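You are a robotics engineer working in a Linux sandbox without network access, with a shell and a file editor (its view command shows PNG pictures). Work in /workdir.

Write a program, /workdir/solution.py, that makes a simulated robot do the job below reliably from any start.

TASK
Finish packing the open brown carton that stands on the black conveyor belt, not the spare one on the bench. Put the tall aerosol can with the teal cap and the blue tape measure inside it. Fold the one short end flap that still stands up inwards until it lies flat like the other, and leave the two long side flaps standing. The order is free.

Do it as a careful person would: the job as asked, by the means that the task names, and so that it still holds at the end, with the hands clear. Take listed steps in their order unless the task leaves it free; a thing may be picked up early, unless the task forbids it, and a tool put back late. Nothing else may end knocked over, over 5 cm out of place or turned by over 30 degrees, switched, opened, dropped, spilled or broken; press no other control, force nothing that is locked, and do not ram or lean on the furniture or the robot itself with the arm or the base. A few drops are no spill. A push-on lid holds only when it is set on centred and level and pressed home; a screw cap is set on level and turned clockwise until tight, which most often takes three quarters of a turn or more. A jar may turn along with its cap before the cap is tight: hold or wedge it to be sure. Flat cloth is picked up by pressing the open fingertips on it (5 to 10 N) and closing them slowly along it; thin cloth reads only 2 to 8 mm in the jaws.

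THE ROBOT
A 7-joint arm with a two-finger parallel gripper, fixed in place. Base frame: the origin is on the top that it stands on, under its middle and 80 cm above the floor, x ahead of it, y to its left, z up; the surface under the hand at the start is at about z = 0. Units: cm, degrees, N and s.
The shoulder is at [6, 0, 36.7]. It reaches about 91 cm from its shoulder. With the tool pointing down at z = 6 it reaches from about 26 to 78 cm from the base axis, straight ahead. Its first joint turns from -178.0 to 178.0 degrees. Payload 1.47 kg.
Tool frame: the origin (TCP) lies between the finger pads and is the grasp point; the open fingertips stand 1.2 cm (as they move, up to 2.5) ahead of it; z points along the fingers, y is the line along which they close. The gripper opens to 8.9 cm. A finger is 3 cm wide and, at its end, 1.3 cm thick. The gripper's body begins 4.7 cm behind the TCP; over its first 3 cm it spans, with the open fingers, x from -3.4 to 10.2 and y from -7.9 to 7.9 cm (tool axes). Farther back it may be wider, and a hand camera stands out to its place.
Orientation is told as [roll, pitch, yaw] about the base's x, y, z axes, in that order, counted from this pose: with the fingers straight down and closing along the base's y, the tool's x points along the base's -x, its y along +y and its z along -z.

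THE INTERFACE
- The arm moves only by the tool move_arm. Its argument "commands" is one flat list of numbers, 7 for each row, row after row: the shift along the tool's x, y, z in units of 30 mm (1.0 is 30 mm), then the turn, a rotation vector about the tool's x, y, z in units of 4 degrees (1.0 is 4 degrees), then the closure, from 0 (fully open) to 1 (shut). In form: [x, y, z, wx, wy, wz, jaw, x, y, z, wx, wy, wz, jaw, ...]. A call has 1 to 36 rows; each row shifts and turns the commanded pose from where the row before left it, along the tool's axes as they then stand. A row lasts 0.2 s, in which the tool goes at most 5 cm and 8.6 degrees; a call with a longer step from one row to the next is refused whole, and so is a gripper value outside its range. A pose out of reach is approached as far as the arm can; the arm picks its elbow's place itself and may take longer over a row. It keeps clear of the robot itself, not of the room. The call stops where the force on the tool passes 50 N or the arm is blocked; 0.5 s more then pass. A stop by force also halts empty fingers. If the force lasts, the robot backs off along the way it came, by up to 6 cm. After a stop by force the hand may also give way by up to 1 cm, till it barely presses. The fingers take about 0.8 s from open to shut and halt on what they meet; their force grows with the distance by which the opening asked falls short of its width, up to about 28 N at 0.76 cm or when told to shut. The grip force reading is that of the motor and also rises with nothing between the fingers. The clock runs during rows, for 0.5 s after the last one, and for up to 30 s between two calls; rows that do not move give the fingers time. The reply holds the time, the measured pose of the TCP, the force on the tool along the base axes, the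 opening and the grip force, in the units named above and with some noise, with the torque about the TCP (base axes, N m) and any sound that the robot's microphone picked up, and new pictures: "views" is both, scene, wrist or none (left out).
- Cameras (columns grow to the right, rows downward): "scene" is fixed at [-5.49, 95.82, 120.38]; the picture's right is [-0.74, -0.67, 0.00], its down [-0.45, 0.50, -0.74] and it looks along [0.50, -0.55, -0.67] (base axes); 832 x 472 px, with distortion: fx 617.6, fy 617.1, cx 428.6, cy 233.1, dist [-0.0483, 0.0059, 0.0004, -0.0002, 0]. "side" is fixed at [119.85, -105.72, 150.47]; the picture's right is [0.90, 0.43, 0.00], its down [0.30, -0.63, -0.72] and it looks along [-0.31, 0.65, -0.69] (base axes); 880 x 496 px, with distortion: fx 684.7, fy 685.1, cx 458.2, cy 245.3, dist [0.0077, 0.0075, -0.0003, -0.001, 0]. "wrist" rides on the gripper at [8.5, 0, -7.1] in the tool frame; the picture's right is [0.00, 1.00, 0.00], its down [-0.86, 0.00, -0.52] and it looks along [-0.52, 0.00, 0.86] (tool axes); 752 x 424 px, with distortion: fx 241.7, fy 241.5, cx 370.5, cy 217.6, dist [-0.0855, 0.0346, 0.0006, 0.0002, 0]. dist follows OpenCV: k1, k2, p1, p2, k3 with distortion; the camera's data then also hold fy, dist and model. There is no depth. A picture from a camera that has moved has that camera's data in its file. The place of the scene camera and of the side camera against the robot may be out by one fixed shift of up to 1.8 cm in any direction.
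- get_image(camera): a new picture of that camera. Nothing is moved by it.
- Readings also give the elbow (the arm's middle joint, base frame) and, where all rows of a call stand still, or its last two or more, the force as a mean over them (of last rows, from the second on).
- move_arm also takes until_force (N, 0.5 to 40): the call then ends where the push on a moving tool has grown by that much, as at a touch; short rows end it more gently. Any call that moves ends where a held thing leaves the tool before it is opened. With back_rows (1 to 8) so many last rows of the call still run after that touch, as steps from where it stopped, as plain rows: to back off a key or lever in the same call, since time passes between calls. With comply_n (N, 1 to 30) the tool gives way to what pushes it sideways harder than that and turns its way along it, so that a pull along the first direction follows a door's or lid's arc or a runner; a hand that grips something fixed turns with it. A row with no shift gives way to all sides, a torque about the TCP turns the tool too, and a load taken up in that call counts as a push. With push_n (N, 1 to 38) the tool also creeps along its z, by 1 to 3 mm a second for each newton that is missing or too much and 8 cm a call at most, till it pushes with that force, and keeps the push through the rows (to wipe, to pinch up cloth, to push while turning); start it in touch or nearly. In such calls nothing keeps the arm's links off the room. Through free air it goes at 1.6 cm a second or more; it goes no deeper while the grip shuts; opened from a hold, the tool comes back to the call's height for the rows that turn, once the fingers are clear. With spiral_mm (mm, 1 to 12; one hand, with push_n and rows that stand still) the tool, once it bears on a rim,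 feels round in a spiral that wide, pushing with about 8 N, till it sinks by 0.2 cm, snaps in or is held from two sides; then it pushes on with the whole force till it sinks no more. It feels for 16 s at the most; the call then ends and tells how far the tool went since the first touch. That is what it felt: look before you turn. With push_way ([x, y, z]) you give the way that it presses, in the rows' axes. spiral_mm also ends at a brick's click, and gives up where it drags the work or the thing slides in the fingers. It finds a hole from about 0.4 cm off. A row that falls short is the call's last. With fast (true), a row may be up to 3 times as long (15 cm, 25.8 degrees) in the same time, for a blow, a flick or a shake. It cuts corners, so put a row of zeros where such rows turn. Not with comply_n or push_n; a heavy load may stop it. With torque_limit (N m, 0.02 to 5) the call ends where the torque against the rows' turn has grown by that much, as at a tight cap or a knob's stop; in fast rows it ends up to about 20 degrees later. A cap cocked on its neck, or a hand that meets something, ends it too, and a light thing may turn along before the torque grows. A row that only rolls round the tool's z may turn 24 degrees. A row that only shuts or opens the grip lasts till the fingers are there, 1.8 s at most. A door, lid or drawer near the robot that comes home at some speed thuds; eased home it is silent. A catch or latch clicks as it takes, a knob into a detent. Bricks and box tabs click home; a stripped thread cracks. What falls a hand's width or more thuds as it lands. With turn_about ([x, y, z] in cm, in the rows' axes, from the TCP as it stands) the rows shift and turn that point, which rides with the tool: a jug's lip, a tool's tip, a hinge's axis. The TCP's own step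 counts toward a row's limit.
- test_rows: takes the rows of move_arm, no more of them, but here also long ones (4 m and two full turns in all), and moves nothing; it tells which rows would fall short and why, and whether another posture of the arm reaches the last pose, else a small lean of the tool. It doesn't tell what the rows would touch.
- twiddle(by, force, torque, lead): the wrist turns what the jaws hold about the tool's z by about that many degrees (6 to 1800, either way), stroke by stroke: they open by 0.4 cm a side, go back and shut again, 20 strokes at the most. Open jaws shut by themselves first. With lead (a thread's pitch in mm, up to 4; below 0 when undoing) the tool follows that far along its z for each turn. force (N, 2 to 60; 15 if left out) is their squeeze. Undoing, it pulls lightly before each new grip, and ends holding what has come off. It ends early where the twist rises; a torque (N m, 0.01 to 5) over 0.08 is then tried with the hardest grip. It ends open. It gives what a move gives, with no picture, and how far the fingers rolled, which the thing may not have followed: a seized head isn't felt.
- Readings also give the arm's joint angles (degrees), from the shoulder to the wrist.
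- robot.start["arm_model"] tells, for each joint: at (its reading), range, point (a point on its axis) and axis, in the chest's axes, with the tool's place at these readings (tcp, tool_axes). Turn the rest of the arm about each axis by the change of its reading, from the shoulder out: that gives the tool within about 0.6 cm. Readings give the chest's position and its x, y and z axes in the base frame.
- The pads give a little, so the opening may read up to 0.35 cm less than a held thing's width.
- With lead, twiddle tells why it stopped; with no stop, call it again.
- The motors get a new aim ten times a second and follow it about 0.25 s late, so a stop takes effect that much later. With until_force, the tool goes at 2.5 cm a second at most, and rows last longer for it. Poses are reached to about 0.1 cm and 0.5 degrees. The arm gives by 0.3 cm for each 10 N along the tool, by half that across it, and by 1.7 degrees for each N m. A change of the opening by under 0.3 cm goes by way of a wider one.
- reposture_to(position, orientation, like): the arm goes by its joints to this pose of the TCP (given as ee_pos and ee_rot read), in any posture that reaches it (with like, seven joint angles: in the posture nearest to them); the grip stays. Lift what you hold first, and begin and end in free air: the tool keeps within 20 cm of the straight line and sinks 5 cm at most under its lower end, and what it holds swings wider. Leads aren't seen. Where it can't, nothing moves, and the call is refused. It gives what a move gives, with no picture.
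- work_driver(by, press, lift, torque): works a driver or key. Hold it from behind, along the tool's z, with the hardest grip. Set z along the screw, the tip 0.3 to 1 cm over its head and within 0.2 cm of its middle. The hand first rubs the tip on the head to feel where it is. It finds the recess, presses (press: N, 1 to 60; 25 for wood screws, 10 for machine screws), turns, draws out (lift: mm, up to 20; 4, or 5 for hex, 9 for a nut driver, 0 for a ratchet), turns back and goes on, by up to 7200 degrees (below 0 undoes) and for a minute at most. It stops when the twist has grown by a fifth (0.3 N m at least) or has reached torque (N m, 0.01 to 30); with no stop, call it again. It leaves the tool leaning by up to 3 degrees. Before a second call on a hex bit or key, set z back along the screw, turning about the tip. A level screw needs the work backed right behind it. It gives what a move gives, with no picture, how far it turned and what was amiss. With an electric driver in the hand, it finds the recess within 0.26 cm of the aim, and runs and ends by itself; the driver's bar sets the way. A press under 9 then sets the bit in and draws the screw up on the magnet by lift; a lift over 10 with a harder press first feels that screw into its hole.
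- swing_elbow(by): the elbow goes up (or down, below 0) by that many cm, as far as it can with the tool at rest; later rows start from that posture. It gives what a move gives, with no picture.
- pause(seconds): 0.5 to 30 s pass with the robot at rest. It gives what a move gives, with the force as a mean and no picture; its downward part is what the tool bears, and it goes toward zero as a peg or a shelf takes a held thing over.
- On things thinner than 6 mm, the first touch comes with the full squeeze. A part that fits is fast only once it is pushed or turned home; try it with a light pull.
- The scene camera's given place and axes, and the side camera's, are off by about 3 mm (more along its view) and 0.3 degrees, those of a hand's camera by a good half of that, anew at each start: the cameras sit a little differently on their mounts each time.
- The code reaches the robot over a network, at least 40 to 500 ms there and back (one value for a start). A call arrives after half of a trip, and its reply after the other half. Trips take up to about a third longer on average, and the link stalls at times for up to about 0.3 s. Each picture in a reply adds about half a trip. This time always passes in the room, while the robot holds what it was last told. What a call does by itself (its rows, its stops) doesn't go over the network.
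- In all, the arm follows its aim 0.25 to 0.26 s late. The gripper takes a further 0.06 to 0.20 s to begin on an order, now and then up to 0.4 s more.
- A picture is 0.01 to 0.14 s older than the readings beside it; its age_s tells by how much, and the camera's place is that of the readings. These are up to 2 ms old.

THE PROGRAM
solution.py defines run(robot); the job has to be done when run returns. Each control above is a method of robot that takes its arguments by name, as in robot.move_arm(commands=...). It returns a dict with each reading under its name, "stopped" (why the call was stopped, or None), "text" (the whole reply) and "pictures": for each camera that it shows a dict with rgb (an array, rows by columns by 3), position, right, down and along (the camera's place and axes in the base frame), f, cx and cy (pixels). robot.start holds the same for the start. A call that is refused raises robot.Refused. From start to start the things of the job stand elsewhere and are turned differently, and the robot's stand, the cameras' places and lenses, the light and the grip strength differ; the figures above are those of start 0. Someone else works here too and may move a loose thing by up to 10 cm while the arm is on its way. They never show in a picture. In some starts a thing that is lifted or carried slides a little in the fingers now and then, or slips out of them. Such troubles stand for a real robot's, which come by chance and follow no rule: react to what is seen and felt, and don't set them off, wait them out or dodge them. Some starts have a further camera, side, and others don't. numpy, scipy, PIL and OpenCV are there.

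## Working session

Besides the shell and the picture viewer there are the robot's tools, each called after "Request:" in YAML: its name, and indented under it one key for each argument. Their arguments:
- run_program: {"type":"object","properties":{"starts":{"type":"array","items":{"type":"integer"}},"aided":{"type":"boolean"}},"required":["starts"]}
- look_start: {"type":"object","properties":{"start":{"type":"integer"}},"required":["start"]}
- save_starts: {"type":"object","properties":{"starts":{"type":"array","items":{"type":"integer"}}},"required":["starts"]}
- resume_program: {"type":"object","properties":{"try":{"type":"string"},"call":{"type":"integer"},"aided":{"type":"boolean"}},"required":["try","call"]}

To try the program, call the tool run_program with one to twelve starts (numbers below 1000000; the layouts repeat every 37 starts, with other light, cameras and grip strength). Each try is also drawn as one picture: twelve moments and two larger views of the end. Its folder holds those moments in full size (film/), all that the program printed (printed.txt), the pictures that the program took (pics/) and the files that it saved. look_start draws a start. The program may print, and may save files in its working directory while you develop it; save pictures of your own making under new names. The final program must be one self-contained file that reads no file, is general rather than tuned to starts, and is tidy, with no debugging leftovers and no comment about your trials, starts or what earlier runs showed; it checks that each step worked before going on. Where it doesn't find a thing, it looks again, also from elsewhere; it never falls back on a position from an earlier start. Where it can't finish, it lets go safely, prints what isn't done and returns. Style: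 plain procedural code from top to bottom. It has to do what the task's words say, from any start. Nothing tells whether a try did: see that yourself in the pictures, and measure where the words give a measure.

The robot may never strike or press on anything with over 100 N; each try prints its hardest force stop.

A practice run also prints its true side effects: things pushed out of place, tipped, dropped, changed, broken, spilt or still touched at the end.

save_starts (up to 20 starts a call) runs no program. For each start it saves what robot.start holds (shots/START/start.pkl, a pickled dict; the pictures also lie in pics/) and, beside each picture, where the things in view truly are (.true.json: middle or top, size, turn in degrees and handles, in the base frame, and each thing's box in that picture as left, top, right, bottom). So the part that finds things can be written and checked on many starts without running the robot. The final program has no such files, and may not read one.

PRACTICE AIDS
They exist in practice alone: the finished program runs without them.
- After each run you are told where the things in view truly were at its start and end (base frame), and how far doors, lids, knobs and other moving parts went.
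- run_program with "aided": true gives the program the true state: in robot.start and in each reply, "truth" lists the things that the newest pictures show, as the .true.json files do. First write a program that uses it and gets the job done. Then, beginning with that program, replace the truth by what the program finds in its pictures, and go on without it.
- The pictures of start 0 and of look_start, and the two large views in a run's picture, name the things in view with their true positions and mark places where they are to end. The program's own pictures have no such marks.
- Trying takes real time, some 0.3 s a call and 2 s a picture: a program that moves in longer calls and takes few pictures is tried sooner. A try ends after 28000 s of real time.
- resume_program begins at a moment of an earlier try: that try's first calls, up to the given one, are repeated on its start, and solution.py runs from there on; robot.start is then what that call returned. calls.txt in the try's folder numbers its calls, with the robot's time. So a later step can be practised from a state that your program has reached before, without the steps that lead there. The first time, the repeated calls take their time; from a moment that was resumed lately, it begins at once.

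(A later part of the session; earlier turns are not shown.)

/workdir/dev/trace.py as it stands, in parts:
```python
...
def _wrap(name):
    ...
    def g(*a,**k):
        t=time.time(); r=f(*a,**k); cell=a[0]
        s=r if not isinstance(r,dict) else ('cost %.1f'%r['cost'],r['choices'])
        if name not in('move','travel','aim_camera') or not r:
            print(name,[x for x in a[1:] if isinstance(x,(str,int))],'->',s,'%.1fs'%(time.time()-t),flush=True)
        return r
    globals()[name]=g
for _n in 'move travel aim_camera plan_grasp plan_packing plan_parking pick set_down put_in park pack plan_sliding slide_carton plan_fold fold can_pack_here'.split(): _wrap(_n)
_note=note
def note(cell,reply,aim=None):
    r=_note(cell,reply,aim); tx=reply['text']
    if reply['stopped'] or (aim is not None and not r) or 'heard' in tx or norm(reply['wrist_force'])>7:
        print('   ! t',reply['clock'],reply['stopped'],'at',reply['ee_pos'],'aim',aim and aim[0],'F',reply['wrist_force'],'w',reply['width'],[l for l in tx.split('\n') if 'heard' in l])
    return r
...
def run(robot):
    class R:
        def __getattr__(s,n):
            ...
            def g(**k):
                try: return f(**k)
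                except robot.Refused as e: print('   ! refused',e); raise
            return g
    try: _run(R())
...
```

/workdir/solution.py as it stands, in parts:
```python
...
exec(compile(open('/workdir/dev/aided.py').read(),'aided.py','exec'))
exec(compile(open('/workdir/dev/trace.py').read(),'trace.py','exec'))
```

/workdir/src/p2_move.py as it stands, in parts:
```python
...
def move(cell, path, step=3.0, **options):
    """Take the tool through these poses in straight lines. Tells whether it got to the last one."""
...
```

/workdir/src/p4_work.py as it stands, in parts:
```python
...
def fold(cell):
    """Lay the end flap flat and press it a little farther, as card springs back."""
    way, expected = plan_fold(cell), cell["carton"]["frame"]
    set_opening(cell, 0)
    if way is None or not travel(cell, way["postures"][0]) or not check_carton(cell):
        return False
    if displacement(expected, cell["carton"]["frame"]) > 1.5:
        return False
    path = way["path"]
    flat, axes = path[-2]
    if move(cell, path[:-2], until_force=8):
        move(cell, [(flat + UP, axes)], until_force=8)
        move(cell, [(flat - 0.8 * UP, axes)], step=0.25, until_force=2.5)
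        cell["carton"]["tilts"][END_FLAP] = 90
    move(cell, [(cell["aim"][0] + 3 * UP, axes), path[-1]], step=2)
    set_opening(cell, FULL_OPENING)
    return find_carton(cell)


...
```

Request:
run_program:
  starts: [3,0]
  aided: true

```text
start 3: the program ran to its end; ended at 198 s after 113 calls; force stops 0; side effects: none; picture: runs/009_start3/film.png
truly, at the start (base frame, cm): contact cleaner can middle [65.4, -20.9, 7.5], turned 158.0 degrees; open carton top [38.4, 30.2, 0.8], turned 22.0 degrees; tape measure middle [46.9, -41.2, 2.7], turned -60.0 degrees; trailing flap of the open carton middle [22.2, 23.6, 30.9], turned to 3.0 degrees (shut 90.0, open 0.0); front flap of the open carton middle [42.9, 19.0, 31.4], turned to -2.0 degrees (shut 90.0, open 0.0); arm tip roller middle [46.7, 46.7, 49.5], turned to -0.0 degrees (shut 0.0, open 360.0); back flap of the open carton middle [33.9, 41.4, 31.4], turned to -3.0 degrees (shut 90.0, open 0.0); leading flap of the open carton middle [49.6, 34.7, 25.2], turned to 89.9 degrees (shut 90.0, open 0.0)
truly, at the end (base frame, cm): open carton top [38.4, 30.2, 0.8], turned 22.0 degrees; tape measure middle [39.2, 28.2, 4.1], turned 159.0 degrees; trailing flap of the open carton middle [27.2, 25.7, 25.2], turned to 89.8 degrees (shut 90.0, open 0.0); arm tip roller middle [46.7, 46.7, 49.5], turned to -0.0 degrees (shut 0.0, open 360.0); back flap of the open carton middle [33.9, 41.4, 31.4], turned to -3.0 degrees (shut 90.0, open 0.0); front flap of the open carton middle [42.9, 19.0, 31.4], turned to -2.0 degrees (shut 90.0, open 0.0)
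truly, parts that move: trailing flap of the open carton turns from 90 (shut) to 0 (open) degrees: 3 at the start, 3 to 92.9 on the way, 89.8 at the end; front flap of the open carton turns from 90 (shut) to 0 (open) degrees: -2 at the start, -2 to -2 on the way, -2 at the end; arm tip roller turns from 0 (shut) to 360 (open) degrees: -0 at the start, -0 to -0 on the way, -0 at the end; back flap of the open carton turns from 90 (shut) to 0 (open) degrees: -3 at the start, -3 to -3 on the way, -3 at the end; leading flap of the open carton turns from 90 (shut) to 0 (open) degrees: 89.9 at the start, 89.5 to 89.9 on the way, 89.5 at the end; folding arm turns from 0 (shut) to 70 (open) degrees: -0 at the start, -0 to -0 on the way, -0 at the end; main switch turns from 0 (shut) to 90 (open) degrees: 90 at the start, 90 to 90 on the way, 90 at the end; start button slides from 0 (shut) to 5 (open) mm: -0 at the start, -0 to -0 on the way, -0 at the end
   carton [53.6 -5.9  0. ] 21.7 [-3. -2.  3. 90.] 
   carton [53.6 -5.9  0. ] 21.7 [-3. -2.  3. 90.] moved 0.0
    tape measure [46.9, -41.2, 2.7] -60.0 1 
    can [65.4, -20.9, 7.5] 158.0 0 
plan_packing [] -> ('cost -3.6', array([  4.8,  -4. ,   0. , 141.3, -13.2,  82.7,  20.1])) 2.1s
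plan_packing [] -> ('cost -2.6', array([   2.1,    4.6,    0. , -156.8,   -3.4,  -71.6,    0. ])) 1.8s
can_pack_here [] -> True 4.0s
travel [] -> False 4.1s
    tape measure [46.9, -41.2, 2.7] -60.0 1 moved 0.0
plan_grasp ['tape measure'] -> ('cost 0.1', array([ 0.3, -0. ,  0. ])) 0.5s
    tape measure [46.9, -41.2, 2.7] -60.0 1 moved 0.0
pick ['tape measure'] -> True 19.0s
plan_packing [] -> ('cost -3.8', array([  5.5,  -2. ,   0. , 119.2,  -7.5,  89.8,  14.4])) 1.8s
   carton [53.6 -5.9  0. ] 21.7 [-3. -2.  3. 90.] moved 0.0
    in hand [ 0.1 -0.   1.6] 16 expected [0.  0.  1.5] 3.22
   ! t 85.7 stopped in row 12: the force on the tool changed by as much as was asked; the commanded pose now lies on the row's line, as far along as the tool got at [38.91, 28.33, 6.16] aim [38.9 28.3  5. ] F [1.0, -0.4, -2.4] w 3.22 []
move [] -> False 4.2s
set_down [] -> True 25.1s
put_in [] -> True 41.6s
    tape measure [39.2, 28.2, 4.1] 159.0 1 moved 0.5
pack ['tape measure'] -> True 79.1s
    can [65.4, -20.9, 7.5] 158.0 0 moved 0.0
plan_grasp ['can'] -> ('cost 2.2', array([0.3, 0. , 0. ])) 0.7s
    can [65.4, -20.9, 7.5] 158.0 0 moved 0.0
pick ['can'] -> True 19.6s
plan_packing [] -> ('cost -2.5', array([  -0.7,    3.8,    0. , -137.4,   -4.8,  -48.6,    0. ])) 1.8s
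   carton [53.6 -5.9  0. ] 21.7 [-3. -2.  3. 90.] moved 0.0
    in hand [-0.1 -0.   5.5] 5 expected [-0.   0.   4.7] 6.63
   ! t 152.1 stopped in row 11: the force on the tool changed by as much as was asked; the commanded pose now lies on the row's line, as far along as the tool got at [31.4, 31.28, 14.67] aim [31.5 31.3 13.3] F [-0.1, -0.4, -2.6] w 6.63 []
move [] -> False 4.0s
set_down [] -> True 31.0s
put_in [] -> True 50.0s
    can [30.2, 31.5, 8.9] 90.0 0 moved 0.9
pack ['can'] -> True 83.0s
plan_fold [] -> ('cost -2.3', array([  1.1,   9.8, -34.1,  -4.2,   1.4,   0.3])) 1.8s
   carton [53.6 -5.9  0. ] 21.7 [-3. -2.  3. 90.] moved 0.0
   ! t 185.5 None at [30.66, 28.21, 27.29] aim [30.7 28.3 27.2] F [0.0, 0.0, 0.6] w 0.02 ['heard: thud']
   ! refused it found no way there; nothing moved
travel [] -> False 1.5s
   carton [53.6 -5.9  0. ] 21.7 [-3.  -2.  89.8 90. ] moved 0.0
fold [] -> True 38.9s
[True, True] True 0.0

start 0: the program ran to its end; ended at 340 s after 170 calls; force stops 0; side effects: none; picture: runs/009_start0/film.png
truly, at the start (base frame, cm): contact cleaner can middle [85.4, -20.8, 8.1], turned -102.0 degrees; tape measure middle [73.2, -10.1, 3.3], turned 178.0 degrees; trailing flap of the open carton middle [72.6, 28.8, 31.5], turned to 3.0 degrees (shut 90.0, open 0.0)
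truly, at the end (base frame, cm): trailing flap of the open carton middle [75.1, 33.7, 25.8], turned to 89.4 degrees (shut 90.0, open 0.0); back flap of the open carton middle [71.1, 50.0, 32.0], turned to 1.2 degrees (shut 90.0, open 0.0); front flap of the open carton middle [91.6, 38.0, 32.0], turned to -1.8 degrees (shut 90.0, open 0.0)
truly, parts that move: trailing flap of the open carton turns from 90 (shut) to 0 (open) degrees: 3 at the start, 3 to 93.3 on the way, 89.4 at the end; leading flap of the spare carton turns from 90 (shut) to 0 (open) degrees: 6 at the start, 6 to 6 on the way, 6 at the end; back flap of the open carton turns from 90 (shut) to 0 (open) degrees: -3 at the start, -3.5 to 1.2 on the way, 1.2 at the end; front flap of the open carton turns from 90 (shut) to 0 (open) degrees: -2 at the start, -2 to -1.8 on the way, -1.8 at the end; leading flap of the open carton turns from 90 (shut) to 0 (open) degrees: 89.9 at the start, 89.3 to 89.9 on the way, 89.3 at the end; front flap of the spare carton turns from 90 (shut) to 0 (open) degrees: -6 at the start, -6 to -6 on the way, -6 at the end; back flap of the spare carton turns from 90 (shut) to 0 (open) degrees: -8 at the start, -8 to -8 on the way, -8 at the end; start button slides from 0 (shut) to 5 (open) mm: -0 at the start, -0 to -0 on the way, -0 at the end
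1.0
pack ['tape measure'] -> True 66.1s
    can [85.4, -20.8, 8.1] -102.0 0 moved 0.0
plan_grasp ['can'] -> ('cost 4.2', array([-0.2, 31.5,  0.8])) 0.5s
    can [85.4, -20.8, 8.1] -102.0 0 moved 0.0
pick ['can'] -> True 16.7s
plan_parking [] -> ('cost -2.7', array([22.4, -0.2,  0. , 55.7, -0. , 15.3,  0.2])) 1.7s
   ! t 189.7 stopped in row 10: the force on the tool changed by as much as was asked; the commanded pose now lies on the row's line, as far along as the tool got at [67.37, -14.23, 15.45] aim [ 67.4 -14.2  13.6] F [-0.5, -0.5, -2.0] w 6.5 []
move [] -> False 3.1s
set_down [] -> True 14.1s
park [] -> True 22.4s
    can [67.4, -14.2, 8.1] -37.0 0 moved 0.6
plan_grasp ['can'] -> ('cost 2.2', array([ 0.3, -0. ,  0. ])) 0.5s
    can [67.4, -14.2, 8.1] -37.0 0 moved 0.0
pick ['can'] -> True 18.8s
plan_packing [] -> ('cost -2.6', array([ 3.1, -1.5,  0. , 79.2,  0. , 59.1,  6.5])) 1.6s
   carton [ 0.  -3.3  0.3] 61.4 [-2.3 -2.   3.  90. ] moved 0.1
    in hand [-0.2 -0.   6.4] 6 expected [0.  0.  4.7] 6.56
   ! t 246.1 stopped in row 6: the force on the tool changed by as much as was asked; the commanded pose now lies on the row's line, as far along as the tool got at [45.16, 39.69, 16.62] aim [45.2 39.7 14. ] F [-0.1, -0.4, -2.3] w 6.56 []
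move [] -> False 3.4s
set_down [] -> True 26.1s
put_in [] -> True 42.4s
    can [44.8, 40.1, 9.9] 99.0 2 moved 1.4
pack ['can'] -> True 119.6s
plan_sliding [0] -> ('cost -0.9', array([-7.8,  2.8,  1. , 21.5, 36.6,  1.1, -2.1])) 2.1s
plan_sliding [1] -> None 2.4s
plan_fold [] -> ('cost -2.2', array([ 0.4,  9.2, 19.2, 12.1,  9.1,  0.4])) 1.3s
   carton [ 0.  -3.3  0.3] 61.4 [-2.3 -2.   3.  90. ] moved 0.0
   ! t 284.1 stopped in row 8: the force on the tool changed by as much as was asked; the commanded pose now lies on the row's line, as far along as the tool got at [40.27, 34.85, 28.53] aim [40.2 34.9 28.3] F [-0.7, 0.4, 1.8] w 0.0 []
move [] -> False 2.7s
   ! t 286.8 None at [35.37, 30.71, 45.93] aim [35.4 30.6 46.1] F [-0.1, 0.2, 0.8] w 0.0 ['heard: thud']
   carton [ 0.  -3.3  0.3] 61.4 [-2.3 -2.  89.7 90. ] moved 0.0
fold [] -> True 39.5s
plan_sliding [0] -> ('cost -0.9', array([-8. ,  2.8,  0.4, 21. , 36.6,  1.1, -2.1])) 1.8s
plan_sliding [1] -> ('cost 1.5', array([ 15.4,   3.2,  -0.2, -60.9,  36.6,   1.1,  -2.1])) 1.9s
   carton [ 0.  -3.3  0.3] 61.4 [-2.3 -2.  89.7 90. ] moved 0.0
   carton [36.3 -2.   0. ] 59.3 [ 1.2 -1.8 89.4 90. ] moved 0.5
slide_carton [] -> True 51.3s
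[True, True] True 0.3605551275463981
```

```bash
cd /workdir; head -40 runs/009_start0/printed.txt | cut -c1-250
```

```text
   carton [36.6 -2.2  0. ] 59.3 [ 0.  0.  3. 90.] 
   carton [36.6 -2.2  0. ] 59.3 [-3. -2.  3. 90.] moved 0.0
    tape measure [73.2, -10.1, 3.3] 178.0 1 
    can [85.4, -20.8, 8.1] -102.0 0 
plan_packing [] -> ('cost 21.8', array([ -1.7,   6.1,  23.6, 116. ,  22. ,  -1.4,  29.7])) 2.8s
can_pack_here [] -> False 2.8s
plan_sliding [0] -> ('cost 3.6', array([ -6.9,   2. ,   1. ,  23.1, -37.2,  -2.2,   0.5])) 3.3s
plan_sliding [1] -> None 2.0s
plan_sliding [2] -> ('cost 4.0', array([  6.1,   1.8,   0.5, -29.5, -40.4,  -2.8,  11.9])) 2.4s
   carton [36.6 -2.2  0. ] 59.3 [-3. -2.  3. 90.] moved 0.0
   carton [ 0.1 -3.3  0.3] 61.4 [-2.3 -2.   3.  90. ] moved 1.7
slide_carton [] -> True 56.6s
plan_packing [] -> ('cost -3.8', array([  1.6,  -5.9,   0. , 158.8, -17.2,  67.4,   3.7])) 2.3s
plan_packing [] -> ('cost -2.6', array([   3.9,    2.8,    0. , -121.8,   -0. ,  -37. ,    5.6])) 1.7s
can_pack_here [] -> True 3.9s
    tape measure [73.2, -10.1, 3.3] 178.0 1 moved 0.0
plan_grasp ['tape measure'] -> ('cost 3.6', array([-39.7, -16.6,   0. ])) 1.1s
    tape measure [73.2, -10.1, 3.3] 178.0 1 moved 0.0
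pick ['tape measure'] -> True 17.9s
plan_packing [] -> ('cost -3.7', array([ -4. ,  -4.2,   0. ,  40.4,  17.2, -89.9,   3.1])) 2.1s
   carton [ 0.1 -3.3  0.3] 61.4 [-2.3 -2.   3.  90. ] moved 0.0
    in hand [0.4 0.  1.4] 17 expected [0.4 0.  1.5] 7.17
   ! t 134.4 stopped in row 12: the force on the tool changed by as much as was asked; the commanded pose now lies on the row's line, as far along as the tool got at [43.83, 32.54, 7.54] aim [43.9 32.5  6.3] F [-0.3, 0.2, -3.5] w 7.03 []
move [] -> False 2.8s
set_down [] -> True 19.3s
put_in [] -> True 32.8s
    tape measure [44.5, 32.0, 5.2] -6.0 2 moved 1.0
pack ['tape measure'] -> True 66.1s
    can [85.4, -20.8, 8.1] -102.0 0 moved 0.0
plan_grasp ['can'] -> ('cost 4.2', array([-0.2, 31.5,  0.8])) 0.5s
    can [85.4, -20.8, 8.1] -102.0 0 moved 0.0
pick ['can'] -> True 16.7s
plan_parking [] -> ('cost -2.7', array([22.4, -0.2,  0. , 55.7, -0. , 15.3,  0.2])) 1.7s
   ! t 189.7 stopped in row 10: the force on the tool changed by as much as was asked; the commanded pose now lies on the row's line, as far along as the tool got at [67.37, -14.23, 15.45] aim [ 67.4 -14.2  13.6] F [-0.5, -0.5, -2.0] w 6.5 []
move [] -> False 3.1s
set_down [] -> True 14.1s
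park [] -> True 22.4s
    can [67.4, -14.2, 8.1] -37.0 0 moved 0.6
plan_grasp ['can'] -> ('cost 2.2', array([ 0.3, -0. ,  0. ])) 0.5s
    can [67.4, -14.2, 8.1] -37.0 0 moved 0.0
```

View /workdir/runs/009_start0/film.png

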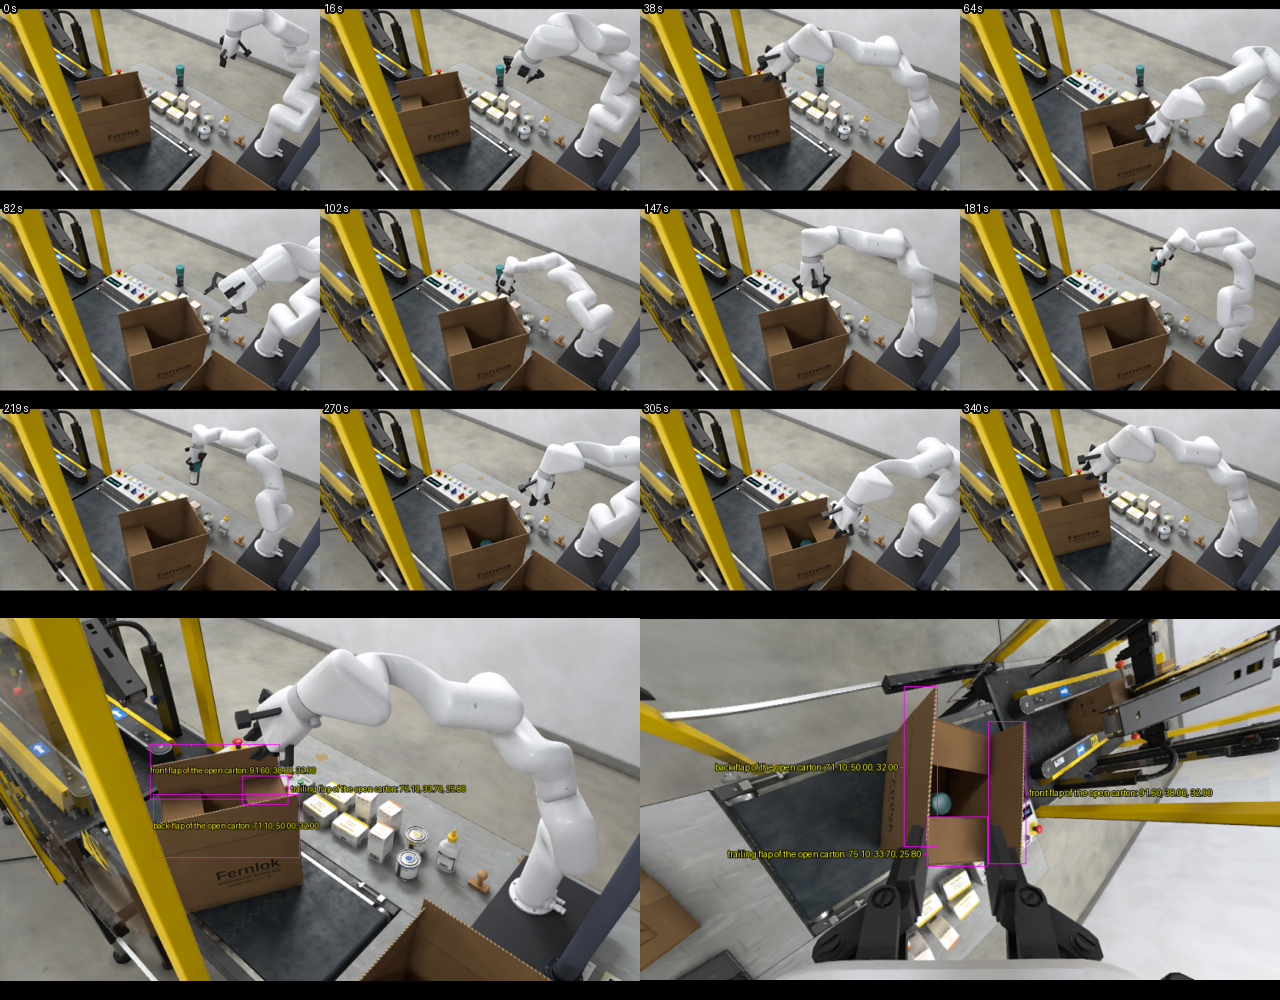

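```bash
cd /workdir; python - <<'E'
s=open('dev/trace.py').read()
s=s.replace('''                try: return f(**k)
                except robot.Refused as e: print('   ! refused',e); raise
''','''                try:
                    r=f(**k); d=np.array(r['joint angles'])-k['like']
                    if np.abs(d).max()>5: print('   ! posture off',d,'like',np.array(k['like']),'from',LAST[0])
                    return r
                except robot.Refused as e: print('   ! refused',e,'from',LAST[0],'to',np.array(k['like'])); raise
''')
s=s.replace('''    r=_note(cell,reply,aim); tx=reply['text']
''','''    r=_note(cell,reply,aim); tx=reply['text']; LAST[0]=cell['joints']
''').replace("_note=note","LAST=[0]\n_note=note")
s=s.replace("reply['stopped'],'at'","(reply['stopped'] or '')[:45],'at'")
s=s.replace("'move travel","'route move travel").replace("if name not in('move','travel','aim_camera') or not r:","if name not in('move','travel','aim_camera','route') or r is None or (r is False and name!='move'):")
s+='''
_print=print
def print(*a,**k):
    import builtins
    with open('log.txt','a') as f: builtins.print(*a,file=f)
    if a and (isinstance(a[0],list) or str(a[0]).startswith(('The ','Not ','Done'))): builtins.print(*a)
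'''
open('dev/trace.py','w').write(s)
s=open('src/p4_work.py').read()
s=s.replace('''        move(cell, [(flat + UP, axes)], until_force=8)
        move(cell, [(flat - 0.8 * UP, axes)], step=0.25, until_force=2.5)
        cell["carton"]["tilts"][END_FLAP] = 90
''','''        move(cell, [(flat, axes), (flat - 0.8 * UP, axes)], step=0.2, until_force=2.5)
        move(cell, [(cell["aim"][0] + UP, axes)], step=0.15)
        cell["carton"]["tilts"][END_FLAP] = 90
''')
open('src/p4_work.py','w').write(s)
E
```

```text
(no output)
```

Request:
run_program:
  starts: [1,2,4,6,9,10,12,20,23,30,33,34]
  aided: true

```text
start 1: the program ran to its end; ended at 273 s after 152 calls; force stops 0; side effects: none; picture: runs/010_start1/film.png
truly, at the start (base frame, cm): contact cleaner can middle [48.6, -45.8, 7.5], turned -129.0 degrees; open carton top [34.1, 30.0, 0.8], turned 13.0 degrees; tape measure middle [40.1, -52.8, 2.7], turned -99.0 degrees; trailing flap of the open carton middle [17.0, 26.0, 30.9], turned to 3.0 degrees (shut 90.0, open 0.0)
truly, at the end (base frame, cm): contact cleaner can middle [26.9, 26.7, 8.9], turned -86.0 degrees; open carton top [34.1, 30.0, 0.8], turned 13.0 degrees; tape measure middle [32.2, 33.1, 2.4], turned -52.0 degrees; trailing flap of the open carton middle [22.3, 27.2, 25.1], turned to 90.1 degrees (shut 90.0, open 0.0); back flap of the open carton middle [31.3, 41.8, 31.4], turned to -3.0 degrees (shut 90.0, open 0.0); front flap of the open carton middle [36.8, 18.3, 31.4], turned to -2.0 degrees (shut 90.0, open 0.0); arm tip roller middle [50.3, 50.3, 49.5], turned to -0.0 degrees (shut 0.0, open 360.0)
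truly, parts that move: trailing flap of the open carton turns from 90 (shut) to 0 (open) degrees: 3 at the start, -5.4 to 92.6 on the way, 90.1 at the end; front flap of the open carton turns from 90 (shut) to 0 (open) degrees: -2 at the start, -2 to -2 on the way, -2 at the end; arm tip roller turns from 0 (shut) to 360 (open) degrees: -0 at the start, -0 to -0 on the way, -0 at the end; leading flap of the open carton turns from 90 (shut) to 0 (open) degrees: 89.9 at the start, 89.5 to 89.9 on the way, 89.5 at the end; back flap of the open carton turns from 90 (shut) to 0 (open) degrees: -3 at the start, -3 to -3 on the way, -3 at the end; folding arm turns from 0 (shut) to 70 (open) degrees: -0 at the start, -0 to -0 on the way, -0 at the end; start button slides from 0 (shut) to 5 (open) mm: -0 at the start, -0 to -0 on the way, -0 at the end; main switch turns from 0 (shut) to 90 (open) degrees: 90 at the start, 90 to 90 on the way, 90 at the end
The tape measure slipped out of the fingers.
The tape measure slipped out of the fingers.
[True, True] True 0.0

start 2: the program ran to its end; ended at 336 s after 169 calls; force stops 0; side effects: none; picture: runs/010_start2/film.png
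truly, at the start (base frame, cm): contact cleaner can middle [78.3, -20.4, 8.1], turned 176.0 degrees; open carton top [73.1, 41.5, 1.4], turned 147.0 degrees; tape measure middle [41.5, -10.7, 3.3], turned 154.0 degrees; trailing flap of the open carton middle [87.7, 31.8, 31.5], turned to 3.0 degrees (shut 90.0, open 0.0)
truly, at the end (base frame, cm): contact cleaner can middle [79.9, 36.1, 9.5], turned -70.0 degrees; tape measure middle [75.7, 44.9, 4.7], turned 105.0 degrees; trailing flap of the open carton middle [82.7, 35.7, 25.8], turned to 89.5 degrees (shut 90.0, open 0.0); back flap of the open carton middle [65.7, 31.5, 31.9], turned to -8.6 degrees (shut 90.0, open 0.0); leading flap of the open carton middle [62.3, 48.6, 25.8], turned to 89.4 degrees (shut 90.0, open 0.0); front flap of the open carton middle [79.0, 52.3, 32.0], turned to -2.4 degrees (shut 90.0, open 0.0)
truly, parts that move: trailing flap of the open carton turns from 90 (shut) to 0 (open) degrees: 3 at the start, 2.9 to 92.9 on the way, 89.5 at the end; back flap of the open carton turns from 90 (shut) to 0 (open) degrees: -3 at the start, -10 to 0.5 on the way, -8.6 at the end; leading flap of the open carton turns from 90 (shut) to 0 (open) degrees: 89.9 at the start, 89.4 to 95.4 on the way, 89.4 at the end; front flap of the open carton turns from 90 (shut) to 0 (open) degrees: -2 at the start, -2.4 to -2 on the way, -2.4 at the end; leading flap of the spare carton turns from 90 (shut) to 0 (open) degrees: 6 at the start, 6 to 6 on the way, 6 at the end; front flap of the spare carton turns from 90 (shut) to 0 (open) degrees: -6 at the start, -6 to -6 on the way, -6 at the end; start button slides from 0 (shut) to 5 (open) mm: -0 at the start, -0 to -0 on the way, -0 at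 the end; stop button slides from 0 (shut) to 5 (open) mm: -0 at the start, -0 to -0 on the way, -0 at the end
[True, True] True 1.09776136504977

start 4: the program ran to its end; ended at 199 s after 99 calls; force stops 0; side effects: none; picture: runs/010_start4/film.png
truly, at the start (base frame, cm): contact cleaner can middle [72.4, -20.1, 7.5], turned -32.0 degrees; open carton top [38.3, 38.8, 0.8], turned -123.0 degrees; tape measure middle [35.7, -50.0, 2.7], turned 161.0 degrees; trailing flap of the open carton middle [47.8, 53.5, 30.9], turned to 3.0 degrees (shut 90.0, open 0.0); arm tip roller middle [50.3, 50.3, 49.5], turned to -0.0 degrees (shut 0.0, open 360.0); front flap of the open carton middle [28.2, 45.3, 31.4], turned to -2.0 degrees (shut 90.0, open 0.0); back flap of the open carton middle [48.5, 32.2, 31.4], turned to -3.0 degrees (shut 90.0, open 0.0); leading flap of the open carton middle [31.7, 28.7, 25.2], turned to 89.9 degrees (shut 90.0, open 0.0); folding arm middle [62.7, 62.7, 58.6], turned to -0.0 degrees (shut 0.0, open 70.0)
truly, at the end (base frame, cm): open carton top [38.3, 38.8, 0.8], turned -123.0 degrees; tape measure middle [45.2, 38.8, 4.1], turned 6.0 degrees; trailing flap of the open carton middle [47.8, 53.5, 30.9], turned to 3.0 degrees (shut 90.0, open 0.0); arm tip roller middle [50.3, 50.3, 49.5], turned to -0.0 degrees (shut 0.0, open 360.0); front flap of the open carton middle [28.2, 45.3, 31.4], turned to -2.0 degrees (shut 90.0, open 0.0); back flap of the open carton middle [48.5, 32.2, 31.4], turned to -3.0 degrees (shut 90.0, open 0.0); leading flap of the open carton middle [31.7, 28.7, 25.2], turned to 89.8 degrees (shut 90.0, open 0.0); lid middle [37.9, 44.6, 16.1], turned -51.0 degrees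; folding arm middle [62.7, 62.7, 58.6], turned to -0.0 degrees (shut 0.0, open 70.0); open carton middle [38.3, 38.8, 12.8], turned -123.0 degrees
truly, parts that move: trailing flap of the open carton turns from 90 (shut) to 0 (open) degrees: 3 at the start, 3 to 3 on the way, 3 at the end; arm tip roller turns from 0 (shut) to 360 (open) degrees: -0 at the start, -0 to -0 on the way, -0 at the end; front flap of the open carton turns from 90 (shut) to 0 (open) degrees: -2 at the start, -2 to -2 on the way, -2 at the end; back flap of the open carton turns from 90 (shut) to 0 (open) degrees: -3 at the start, -3 to -3 on the way, -3 at the end; leading flap of the open carton turns from 90 (shut) to 0 (open) degrees: 89.9 at the start, 89.8 to 89.9 on the way, 89.8 at the end; folding arm turns from 0 (shut) to 70 (open) degrees: -0 at the start, -0 to -0 on the way, -0 at the end; start button slides from 0 (shut) to 5 (open) mm: -0 at the start, -0 to -0 on the way, -0 at the end; stop button slides from 0 (shut) to 5 (open) mm: -0 at the start, -0 to -0 on the way, -0 at the end
[True, True] False 0.0

start 6: the program ran to its end; ended at 212 s after 112 calls; force stops 0; side effects: none; picture: runs/010_start6/film.png
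truly, at the start (base frame, cm): contact cleaner can middle [59.9, -24.8, 7.5], turned 87.0 degrees; open carton top [34.3, 30.3, 0.8], turned 172.0 degrees; tape measure middle [45.5, -42.6, 2.7], turned -59.0 degrees; trailing flap of the open carton middle [51.6, 27.8, 30.9], turned to 3.0 degrees (shut 90.0, open 0.0); back flap of the open carton middle [32.5, 18.3, 31.4], turned to -3.0 degrees (shut 90.0, open 0.0); front flap of the open carton middle [36.1, 42.2, 31.4], turned to -2.0 degrees (shut 90.0, open 0.0); arm tip roller middle [50.3, 50.3, 49.5], turned to -0.0 degrees (shut 0.0, open 360.0); leading flap of the open carton middle [22.4, 32.1, 25.2], turned to 89.9 degrees (shut 90.0, open 0.0)
truly, at the end (base frame, cm): tape measure middle [45.6, 31.8, 4.1], turned -172.0 degrees; trailing flap of the open carton middle [46.2, 28.6, 25.1], turned to 90.1 degrees (shut 90.0, open 0.0); back flap of the open carton middle [32.5, 18.3, 31.4], turned to -3.0 degrees (shut 90.0, open 0.0); leading flap of the open carton middle [22.4, 32.1, 25.2], turned to 89.5 degrees (shut 90.0, open 0.0); front flap of the open carton middle [36.1, 42.2, 31.4], turned to -2.0 degrees (shut 90.0, open 0.0); arm tip roller middle [50.3, 50.3, 49.5], turned to -0.0 degrees (shut 0.0, open 360.0)
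truly, parts that move: trailing flap of the open carton turns from 90 (shut) to 0 (open) degrees: 3 at the start, 3 to 93.2 on the way, 90.1 at the end; back flap of the open carton turns from 90 (shut) to 0 (open) degrees: -3 at the start, -3 to -3 on the way, -3 at the end; front flap of the open carton turns from 90 (shut) to 0 (open) degrees: -2 at the start, -2 to -2 on the way, -2 at the end; arm tip roller turns from 0 (shut) to 360 (open) degrees: -0 at the start, -0 to -0 on the way, -0 at the end; leading flap of the open carton turns from 90 (shut) to 0 (open) degrees: 89.9 at the start, 89.5 to 89.9 on the way, 89.5 at the end; folding arm turns from 0 (shut) to 70 (open) degrees: -0 at the start, -0 to -0 on the way, -0 at the end; start button slides from 0 (shut) to 5 (open) mm: -0 at the start, -0 to -0 on the way, -0 at the end; stop button slides from 0 (shut) to 5 (open) mm: -0 at the start, -0 to -0 on the way, -0 at the end
[True, True] True 0.0

start 9: the program ran to its end; ended at 202 s after 119 calls; force stops 0; side effects: none; picture: runs/010_start9/film.png
truly, at the start (base frame, cm): contact cleaner can middle [61.3, -28.9, 7.5], turned -89.0 degrees; open carton top [27.8, 30.0, 0.8], turned -90.0 degrees; tape measure middle [35.2, -51.1, 2.7], turned -7.0 degrees; trailing flap of the open carton middle [27.7, 47.6, 30.9], turned to 3.0 degrees (shut 90.0, open 0.0); back flap of the open carton middle [39.9, 30.1, 31.4], turned to -3.0 degrees (shut 90.0, open 0.0); front flap of the open carton middle [15.8, 30.0, 31.4], turned to -2.0 degrees (shut 90.0, open 0.0); arm tip roller middle [50.3, 50.3, 49.5], turned to -0.0 degrees (shut 0.0, open 360.0); leading flap of the open carton middle [27.8, 18.0, 25.2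], turned to 89.9 degrees (shut 90.0, open 0.0)
truly, at the end (base frame, cm): contact cleaner can middle [26.6, 39.4, 8.9], turned -106.0 degrees; open carton top [27.8, 30.0, 0.8], turned -90.0 degrees; tape measure middle [32.3, 31.6, 4.1], turned 137.0 degrees; trailing flap of the open carton middle [27.8, 42.1, 25.1], turned to 90.1 degrees (shut 90.0, open 0.0); front flap of the open carton middle [15.8, 30.0, 31.4], turned to -2.0 degrees (shut 90.0, open 0.0); leading flap of the open carton middle [27.8, 18.0, 25.2], turned to 89.6 degrees (shut 90.0, open 0.0); back flap of the open carton middle [39.9, 30.1, 31.4], turned to -3.0 degrees (shut 90.0, open 0.0)
truly, parts that move: trailing flap of the open carton turns from 90 (shut) to 0 (open) degrees: 3 at the start, 3 to 94.5 on the way, 90.1 at the end; back flap of the open carton turns from 90 (shut) to 0 (open) degrees: -3 at the start, -3 to -3 on the way, -3 at the end; front flap of the open carton turns from 90 (shut) to 0 (open) degrees: -2 at the start, -2 to -2 on the way, -2 at the end; arm tip roller turns from 0 (shut) to 360 (open) degrees: -0 at the start, -0 to -0 on the way, -0 at the end; leading flap of the open carton turns from 90 (shut) to 0 (open) degrees: 89.9 at the start, 89.6 to 89.9 on the way, 89.6 at the end; start button slides from 0 (shut) to 5 (open) mm: -0 at the start, -0 to -0 on the way, -0 at the end; main switch turns from 0 (shut) to 90 (open) degrees: 90 at the start, 90 to 90 on the way, 90 at the end; stop button slides from 0 (shut) to 5 (open) mm: -0 at the start, -0 to -0 on the way, -0 at the end
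[True, True] True 0.0

start 10: the program ran to its end; ended at 347 s after 180 calls; force stops 0; side effects: tin was pushed out of place; picture: runs/010_start10/film.png
truly, at the start (base frame, cm): contact cleaner can middle [39.2, -62.2, 8.1], turned -178.0 degrees; tape measure middle [32.6, -43.6, 3.3], turned 6.0 degrees; trailing flap of the open carton middle [68.4, -13.6, 31.5], turned to 3.0 degrees (shut 90.0, open 0.0)
truly, at the end (base frame, cm): tape measure middle [31.2, -39.4, 1.6], turned -17.0 degrees; trailing flap of the open carton middle [72.2, -16.1, 25.8], turned to 89.6 degrees (shut 90.0, open 0.0); back flap of the open carton middle [88.7, -11.4, 32.0], turned to -3.8 degrees (shut 90.0, open 0.0); front flap of the open carton middle [76.9, -32.3, 32.0], turned to 0.6 degrees (shut 90.0, open 0.0)
truly, parts that move: trailing flap of the open carton turns from 90 (shut) to 0 (open) degrees: 3 at the start, -32.7 to 92.7 on the way, 89.6 at the end; leading flap of the spare carton turns from 90 (shut) to 0 (open) degrees: 6 at the start, 6 to 6 on the way, 6 at the end; front flap of the spare carton turns from 90 (shut) to 0 (open) degrees: -6 at the start, -6 to -6 on the way, -6 at the end; back flap of the spare carton turns from 90 (shut) to 0 (open) degrees: -8 at the start, -8 to -8 on the way, -8 at the end; back flap of the open carton turns from 90 (shut) to 0 (open) degrees: -3 at the start, -4 to -3 on the way, -3.8 at the end; front flap of the open carton turns from 90 (shut) to 0 (open) degrees: -2 at the start, -3.3 to 0.6 on the way, 0.6 at the end; leading flap of the open carton turns from 90 (shut) to 0 (open) degrees: 89.9 at the start, 89.3 to 89.9 on the way, 89.5 at the end; main switch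 turns from 0 (shut) to 90 (open) degrees: 90 at the start, 90 to 90 on the way, 90 at the end
The tape measure slipped out of the fingers.
[False, True] True 1.2556112869085028

start 12: the program ran to its end; ended at 262 s after 117 calls; force stops 0; side effects: none; picture: runs/010_start12/film.png
truly, at the start (base frame, cm): contact cleaner can middle [50.6, -44.1, 7.5], turned 134.0 degrees; tape measure middle [37.9, -54.0, 2.7], turned 40.0 degrees; trailing flap of the open carton middle [47.3, 60.1, 30.9], turned to 3.0 degrees (shut 90.0, open 0.0); leading flap of the open carton middle [33.0, 34.2, 25.2], turned to 89.9 degrees (shut 90.0, open 0.0); back flap of the open carton middle [49.4, 38.9, 31.4], turned to -3.0 degrees (shut 90.0, open 0.0); arm tip roller middle [50.3, 50.3, 49.5], turned to -0.0 degrees (shut 0.0, open 360.0)
truly, at the end (base frame, cm): open carton top [38.8, 44.8, 0.8], turned -119.0 degrees; tape measure middle [40.9, 43.6, 4.1], turned 111.0 degrees; trailing flap of the open carton middle [44.7, 55.3, 25.1], turned to 90.1 degrees (shut 90.0, open 0.0); front flap of the open carton middle [28.3, 50.6, 31.4], turned to -2.0 degrees (shut 90.0, open 0.0); arm tip roller middle [50.3, 50.3, 49.5], turned to -0.0 degrees (shut 0.0, open 360.0); leading flap of the open carton middle [33.0, 34.2, 25.2], turned to 89.5 degrees (shut 90.0, open 0.0); back flap of the open carton middle [49.4, 38.9, 31.4], turned to -3.0 degrees (shut 90.0, open 0.0)
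truly, parts that move: trailing flap of the open carton turns from 90 (shut) to 0 (open) degrees: 3 at the start, 3 to 93.7 on the way, 90.1 at the end; leading flap of the open carton turns from 90 (shut) to 0 (open) degrees: 89.9 at the start, 89.5 to 89.9 on the way, 89.5 at the end; back flap of the open carton turns from 90 (shut) to 0 (open) degrees: -3 at the start, -3 to -3 on the way, -3 at the end; arm tip roller turns from 0 (shut) to 360 (open) degrees: -0 at the start, -0 to -0 on the way, -0 at the end; front flap of the open carton turns from 90 (shut) to 0 (open) degrees: -2 at the start, -2 to -2 on the way, -2 at the end; folding arm turns from 0 (shut) to 70 (open) degrees: -0 at the start, -0 to -0 on the way, -0 at the end; main switch turns from 0 (shut) to 90 (open) degrees: 90 at the start, 90 to 90 on the way, 90 at the end; start button slides from 0 (shut) to 5 (open) mm: -0 at the start, -0 to -0 on the way, -0 at the end
[True, True] True 0.0

start 20: the program ran to its end; ended at 450 s after 184 calls; force stops 0; side effects: carton was pushed out of place; picture: runs/010_start20/film.png
truly, at the start (base frame, cm): contact cleaner can middle [88.9, -11.7, 8.1], turned 8.0 degrees; tape measure middle [53.4, -9.6, 3.3], turned -137.0 degrees; trailing flap of the open carton middle [57.8, 45.4, 31.5], turned to 3.0 degrees (shut 90.0, open 0.0); front flap of the spare carton middle [2.0, 49.6, 31.3], turned to -6.0 degrees (shut 90.0, open 0.0)
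truly, at the end (base frame, cm): contact cleaner can middle [47.5, 41.4, 10.0], turned 129.0 degrees; open carton top [55.2, 46.9, 1.9], turned 41.0 degrees; tape measure middle [52.2, 50.4, 5.1], turned -94.0 degrees; trailing flap of the open carton middle [36.6, 32.4, 26.3], turned to -89.3 degrees (shut 90.0, open 0.0); back flap of the open carton middle [46.4, 57.3, 31.9], turned to -5.5 degrees (shut 90.0, open 0.0); leading flap of the spare carton middle [19.2, 62.0, 30.9], turned to 6.0 degrees (shut 90.0, open 0.0); lid middle [47.3, 41.6, 17.2], turned 129.0 degrees; front flap of the open carton middle [62.0, 39.0, 32.9], turned to 0.9 degrees (shut 90.0, open 0.0); front flap of the spare carton middle [2.0, 49.6, 31.3], turned to -6.0 degrees (shut 90.0, open 0.0); leading flap of the open carton middle [63.7, 55.5, 26.3], turned to 89.5 degrees (shut 90.0, open 0.0); open carton middle [54.9, 47.3, 13.9], turned 41.0 degrees; back flap of the spare carton middle [2.0, 74.6, 31.3], turned to -8.0 degrees (shut 90.0, open 0.0)
truly, parts that move: trailing flap of the open carton turns from 90 (shut) to 0 (open) degrees: 3 at the start, -89.3 to 3 on the way, -89.3 at the end; front flap of the spare carton turns from 90 (shut) to 0 (open) degrees: -6 at the start, -6 to -6 on the way, -6 at the end; front flap of the open carton turns from 90 (shut) to 0 (open) degrees: -2 at the start, -2.4 to 1.3 on the way, 0.9 at the end; back flap of the open carton turns from 90 (shut) to 0 (open) degrees: -3 at the start, -5.5 to -3 on the way, -5.5 at the end; leading flap of the open carton turns from 90 (shut) to 0 (open) degrees: 89.9 at the start, 89.4 to 89.9 on the way, 89.5 at the end; leading flap of the spare carton turns from 90 (shut) to 0 (open) degrees: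 6 at the start, 6 to 6 on the way, 6 at the end; main switch turns from 0 (shut) to 90 (open) degrees: 90 at the start, 90 to 90 on the way, 90 at the end; start button slides from 0 (shut) to 5 (open) mm: -0 at the start, -0 to -0 on the way, -0 at the end
[True, True] False 19.728593732680785

start 23: the program ran to its end; ended at 398 s after 193 calls; force stops 0; side effects: none; picture: runs/010_start23/film.png
truly, at the start (base frame, cm): contact cleaner can middle [81.1, -20.2, 8.1], turned 173.0 degrees; tape measure middle [61.1, -14.6, 3.3], turned -51.0 degrees; trailing flap of the open carton middle [61.9, 55.7, 31.5], turned to 3.0 degrees (shut 90.0, open 0.0)
truly, at the end (base frame, cm): trailing flap of the open carton middle [66.1, 52.2, 25.8], turned to 89.5 degrees (shut 90.0, open 0.0); front flap of the open carton middle [68.4, 35.4, 32.0], turned to -1.1 degrees (shut 90.0, open 0.0); back flap of the open carton middle [83.1, 54.5, 32.0], turned to -3.4 degrees (shut 90.0, open 0.0)
truly, parts that move: trailing flap of the open carton turns from 90 (shut) to 0 (open) degrees: 3 at the start, 1.9 to 93.3 on the way, 89.5 at the end; front flap of the open carton turns from 90 (shut) to 0 (open) degrees: -2 at the start, -3 to -1.1 on the way, -1.1 at the end; leading flap of the open carton turns from 90 (shut) to 0 (open) degrees: 89.9 at the start, 89.3 to 89.9 on the way, 89.3 at the end; back flap of the open carton turns from 90 (shut) to 0 (open) degrees: -3 at the start, -3.4 to -3 on the way, -3.4 at the end; leading flap of the spare carton turns from 90 (shut) to 0 (open) degrees: 6 at the start, 6 to 6 on the way, 6 at the end; front flap of the spare carton turns from 90 (shut) to 0 (open) degrees: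 -6 at the start, -6 to -6 on the way, -6 at the end; back flap of the spare carton turns from 90 (shut) to 0 (open) degrees: -8 at the start, -8 to -8 on the way, -8 at the end; start button slides from 0 (shut) to 5 (open) mm: -0 at the start, -0 to -0 on the way, -0 at the end
[True, True] True 0.3105581410777085

start 30: the program ran to its end; ended at 328 s after 160 calls; force stops 0; side effects: none; picture: runs/010_start30/film.png
truly, at the start (base frame, cm): contact cleaner can middle [85.5, -16.3, 8.1], turned -158.0 degrees; open carton top [86.9, 38.3, 1.4], turned -16.0 degrees; tape measure middle [54.4, -13.7, 3.3], turned -164.0 degrees; trailing flap of the open carton middle [70.1, 43.1, 31.5], turned to 3.0 degrees (shut 90.0, open 0.0); leading flap of the spare carton middle [19.2, 52.0, 30.9], turned to 6.0 degrees (shut 90.0, open 0.0); front flap of the spare carton middle [2.0, 39.6, 31.3], turned to -6.0 degrees (shut 90.0, open 0.0)
truly, at the end (base frame, cm): contact cleaner can middle [76.8, 37.8, 9.5], turned -75.0 degrees; open carton top [86.5, 38.7, 1.4], turned -15.0 degrees; tape measure middle [81.5, 44.6, 4.7], turned 121.0 degrees; trailing flap of the open carton middle [69.5, 43.2, 31.5], turned to 3.0 degrees (shut 90.0, open 0.0); front flap of the open carton middle [83.3, 26.7, 31.9], turned to -6.6 degrees (shut 90.0, open 0.0); back flap of the open carton middle [89.5, 50.5, 32.0], turned to -3.3 degrees (shut 90.0, open 0.0)
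truly, parts that move: trailing flap of the open carton turns from 90 (shut) to 0 (open) degrees: 3 at the start, 3 to 3 on the way, 3 at the end; leading flap of the spare carton turns from 90 (shut) to 0 (open) degrees: 6 at the start, 6 to 6 on the way, 6 at the end; front flap of the spare carton turns from 90 (shut) to 0 (open) degrees: -6 at the start, -6 to -6 on the way, -6 at the end; front flap of the open carton turns from 90 (shut) to 0 (open) degrees: -2 at the start, -7.3 to 0.5 on the way, -6.6 at the end; leading flap of the open carton turns from 90 (shut) to 0 (open) degrees: 89.9 at the start, 89.3 to 89.9 on the way, 89.3 at the end; back flap of the open carton turns from 90 (shut) to 0 (open) degrees: -3 at the start, -3.3 to -3 on the way, -3.3 at the end; main switch turns from 0 (shut) to 90 (open) degrees: 90 at the start, 90 to 90 on the way, 90 at the end; start button slides from 0 (shut) to 5 (open) mm: -0 at the start, -0 to -0 on the way, -0 at the end
[True, True] False 1.3631880951143718

start 33: the program ran to its end; ended at 216 s after 99 calls; force stops 0; side effects: none; picture: runs/010_start33/film.png
truly, at the start (base frame, cm): contact cleaner can middle [66.8, -19.9, 7.5], turned 88.0 degrees; tape measure middle [41.5, -50.9, 2.7], turned 68.0 degrees; trailing flap of the open carton middle [56.7, 51.5, 30.9], turned to 3.0 degrees (shut 90.0, open 0.0); front flap of the open carton middle [35.8, 47.6, 31.4], turned to -2.0 degrees (shut 90.0, open 0.0); arm tip roller middle [50.3, 50.3, 49.5], turned to -0.0 degrees (shut 0.0, open 360.0); leading flap of the open carton middle [35.8, 30.5, 25.2], turned to 89.9 degrees (shut 90.0, open 0.0); back flap of the open carton middle [52.9, 30.6, 31.4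], turned to -3.0 degrees (shut 90.0, open 0.0)
truly, at the end (base frame, cm): contact cleaner can middle [50.4, 37.7, 8.9], turned -89.0 degrees; open carton top [44.3, 39.1, 0.8], turned -135.0 degrees; tape measure middle [42.5, 41.9, 4.1], turned 109.0 degrees; trailing flap of the open carton middle [56.7, 51.5, 30.9], turned to 3.0 degrees (shut 90.0, open 0.0); arm tip roller middle [50.3, 50.3, 49.5], turned to -0.0 degrees (shut 0.0, open 360.0); front flap of the open carton middle [35.8, 47.6, 31.4], turned to -2.0 degrees (shut 90.0, open 0.0); back flap of the open carton middle [52.9, 30.6, 31.4], turned to -3.0 degrees (shut 90.0, open 0.0); leading flap of the open carton middle [35.8, 30.5, 25.2], turned to 89.6 degrees (shut 90.0, open 0.0); folding arm middle [62.7, 62.7, 58.6], turned to -0.0 degrees (shut 0.0, open 70.0); lid middle [50.4, 37.7, 16.1], turned -89.0 degrees; open carton middle [44.3, 39.1, 12.8], turned -135.0 degrees
truly, parts that move: trailing flap of the open carton turns from 90 (shut) to 0 (open) degrees: 3 at the start, 3 to 3 on the way, 3 at the end; front flap of the open carton turns from 90 (shut) to 0 (open) degrees: -2 at the start, -2 to -2 on the way, -2 at the end; arm tip roller turns from 0 (shut) to 360 (open) degrees: -0 at the start, -0 to -0 on the way, -0 at the end; leading flap of the open carton turns from 90 (shut) to 0 (open) degrees: 89.9 at the start, 89.6 to 96.1 on the way, 89.6 at the end; back flap of the open carton turns from 90 (shut) to 0 (open) degrees: -3 at the start, -3 to -3 on the way, -3 at the end; folding arm turns from 0 (shut) to 70 (open) degrees: -0 at the start, -0 to -0 on the way, -0 at the end; start button slides from 0 (shut) to 5 (open) mm: -0 at the start, -0 to -0 on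 the way, -0 at the end; main switch turns from 0 (shut) to 90 (open) degrees: 90 at the start, 90 to 90 on the way, 90 at the end
[True, True] False 0.0

start 34: the program ran to its end; ended at 196 s after 116 calls; force stops 0; side effects: none; picture: runs/010_start34/film.png
truly, at the start (base frame, cm): contact cleaner can middle [57.8, 20.8, 7.5], turned -71.0 degrees; open carton top [0.5, 51.9, 0.8], turned 179.0 degrees; tape measure middle [64.3, 11.2, 2.7], turned 10.0 degrees; trailing flap of the open carton middle [18.0, 51.5, 30.9], turned to 3.0 degrees (shut 90.0, open 0.0); back flap of the open carton middle [0.2, 39.8, 31.4], turned to -3.0 degrees (shut 90.0, open 0.0); arm tip roller middle [0.0, 71.1, 49.5], turned to -0.0 degrees (shut 0.0, open 360.0); front flap of the open carton middle [0.8, 63.9, 31.4], turned to -2.0 degrees (shut 90.0, open 0.0); leading flap of the open carton middle [-11.6, 52.2, 25.2], turned to 89.9 degrees (shut 90.0, open 0.0)
truly, at the end (base frame, cm): contact cleaner can middle [9.6, 51.6, 8.9], turned 72.0 degrees; open carton top [0.5, 51.9, 0.8], turned 179.0 degrees; tape measure middle [3.3, 55.4, 4.1], turned -115.0 degrees; trailing flap of the open carton middle [12.6, 51.6, 25.1], turned to 90.1 degrees (shut 90.0, open 0.0); back flap of the open carton middle [0.2, 39.8, 31.4], turned to -3.0 degrees (shut 90.0, open 0.0); arm tip roller middle [0.0, 71.1, 49.5], turned to -0.0 degrees (shut 0.0, open 360.0); front flap of the open carton middle [0.8, 63.9, 31.4], turned to -2.0 degrees (shut 90.0, open 0.0); leading flap of the open carton middle [-11.6, 52.2, 25.2], turned to 89.5 degrees (shut 90.0, open 0.0)
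truly, parts that move: trailing flap of the open carton turns from 90 (shut) to 0 (open) degrees: 3 at the start, 3 to 92.9 on the way, 90.1 at the end; back flap of the open carton turns from 90 (shut) to 0 (open) degrees: -3 at the start, -3 to -3 on the way, -3 at the end; arm tip roller turns from 0 (shut) to 360 (open) degrees: -0 at the start, -0 to -0 on the way, -0 at the end; front flap of the open carton turns from 90 (shut) to 0 (open) degrees: -2 at the start, -2 to -2 on the way, -2 at the end; leading flap of the open carton turns from 90 (shut) to 0 (open) degrees: 89.9 at the start, 89.5 to 89.9 on the way, 89.5 at the end; main switch turns from 0 (shut) to 90 (open) degrees: 90 at the start, 90 to 90 on the way, 90 at the end; start button slides from 0 (shut) to 5 (open) mm: -0 at the start, -0 to -0 on the way, -0 at the end; stop button slides from 0 (shut) to 5 (open) mm: -0 at the start, -0 to -0 on the way, -0 at the end
[True, True] True 0.0
```

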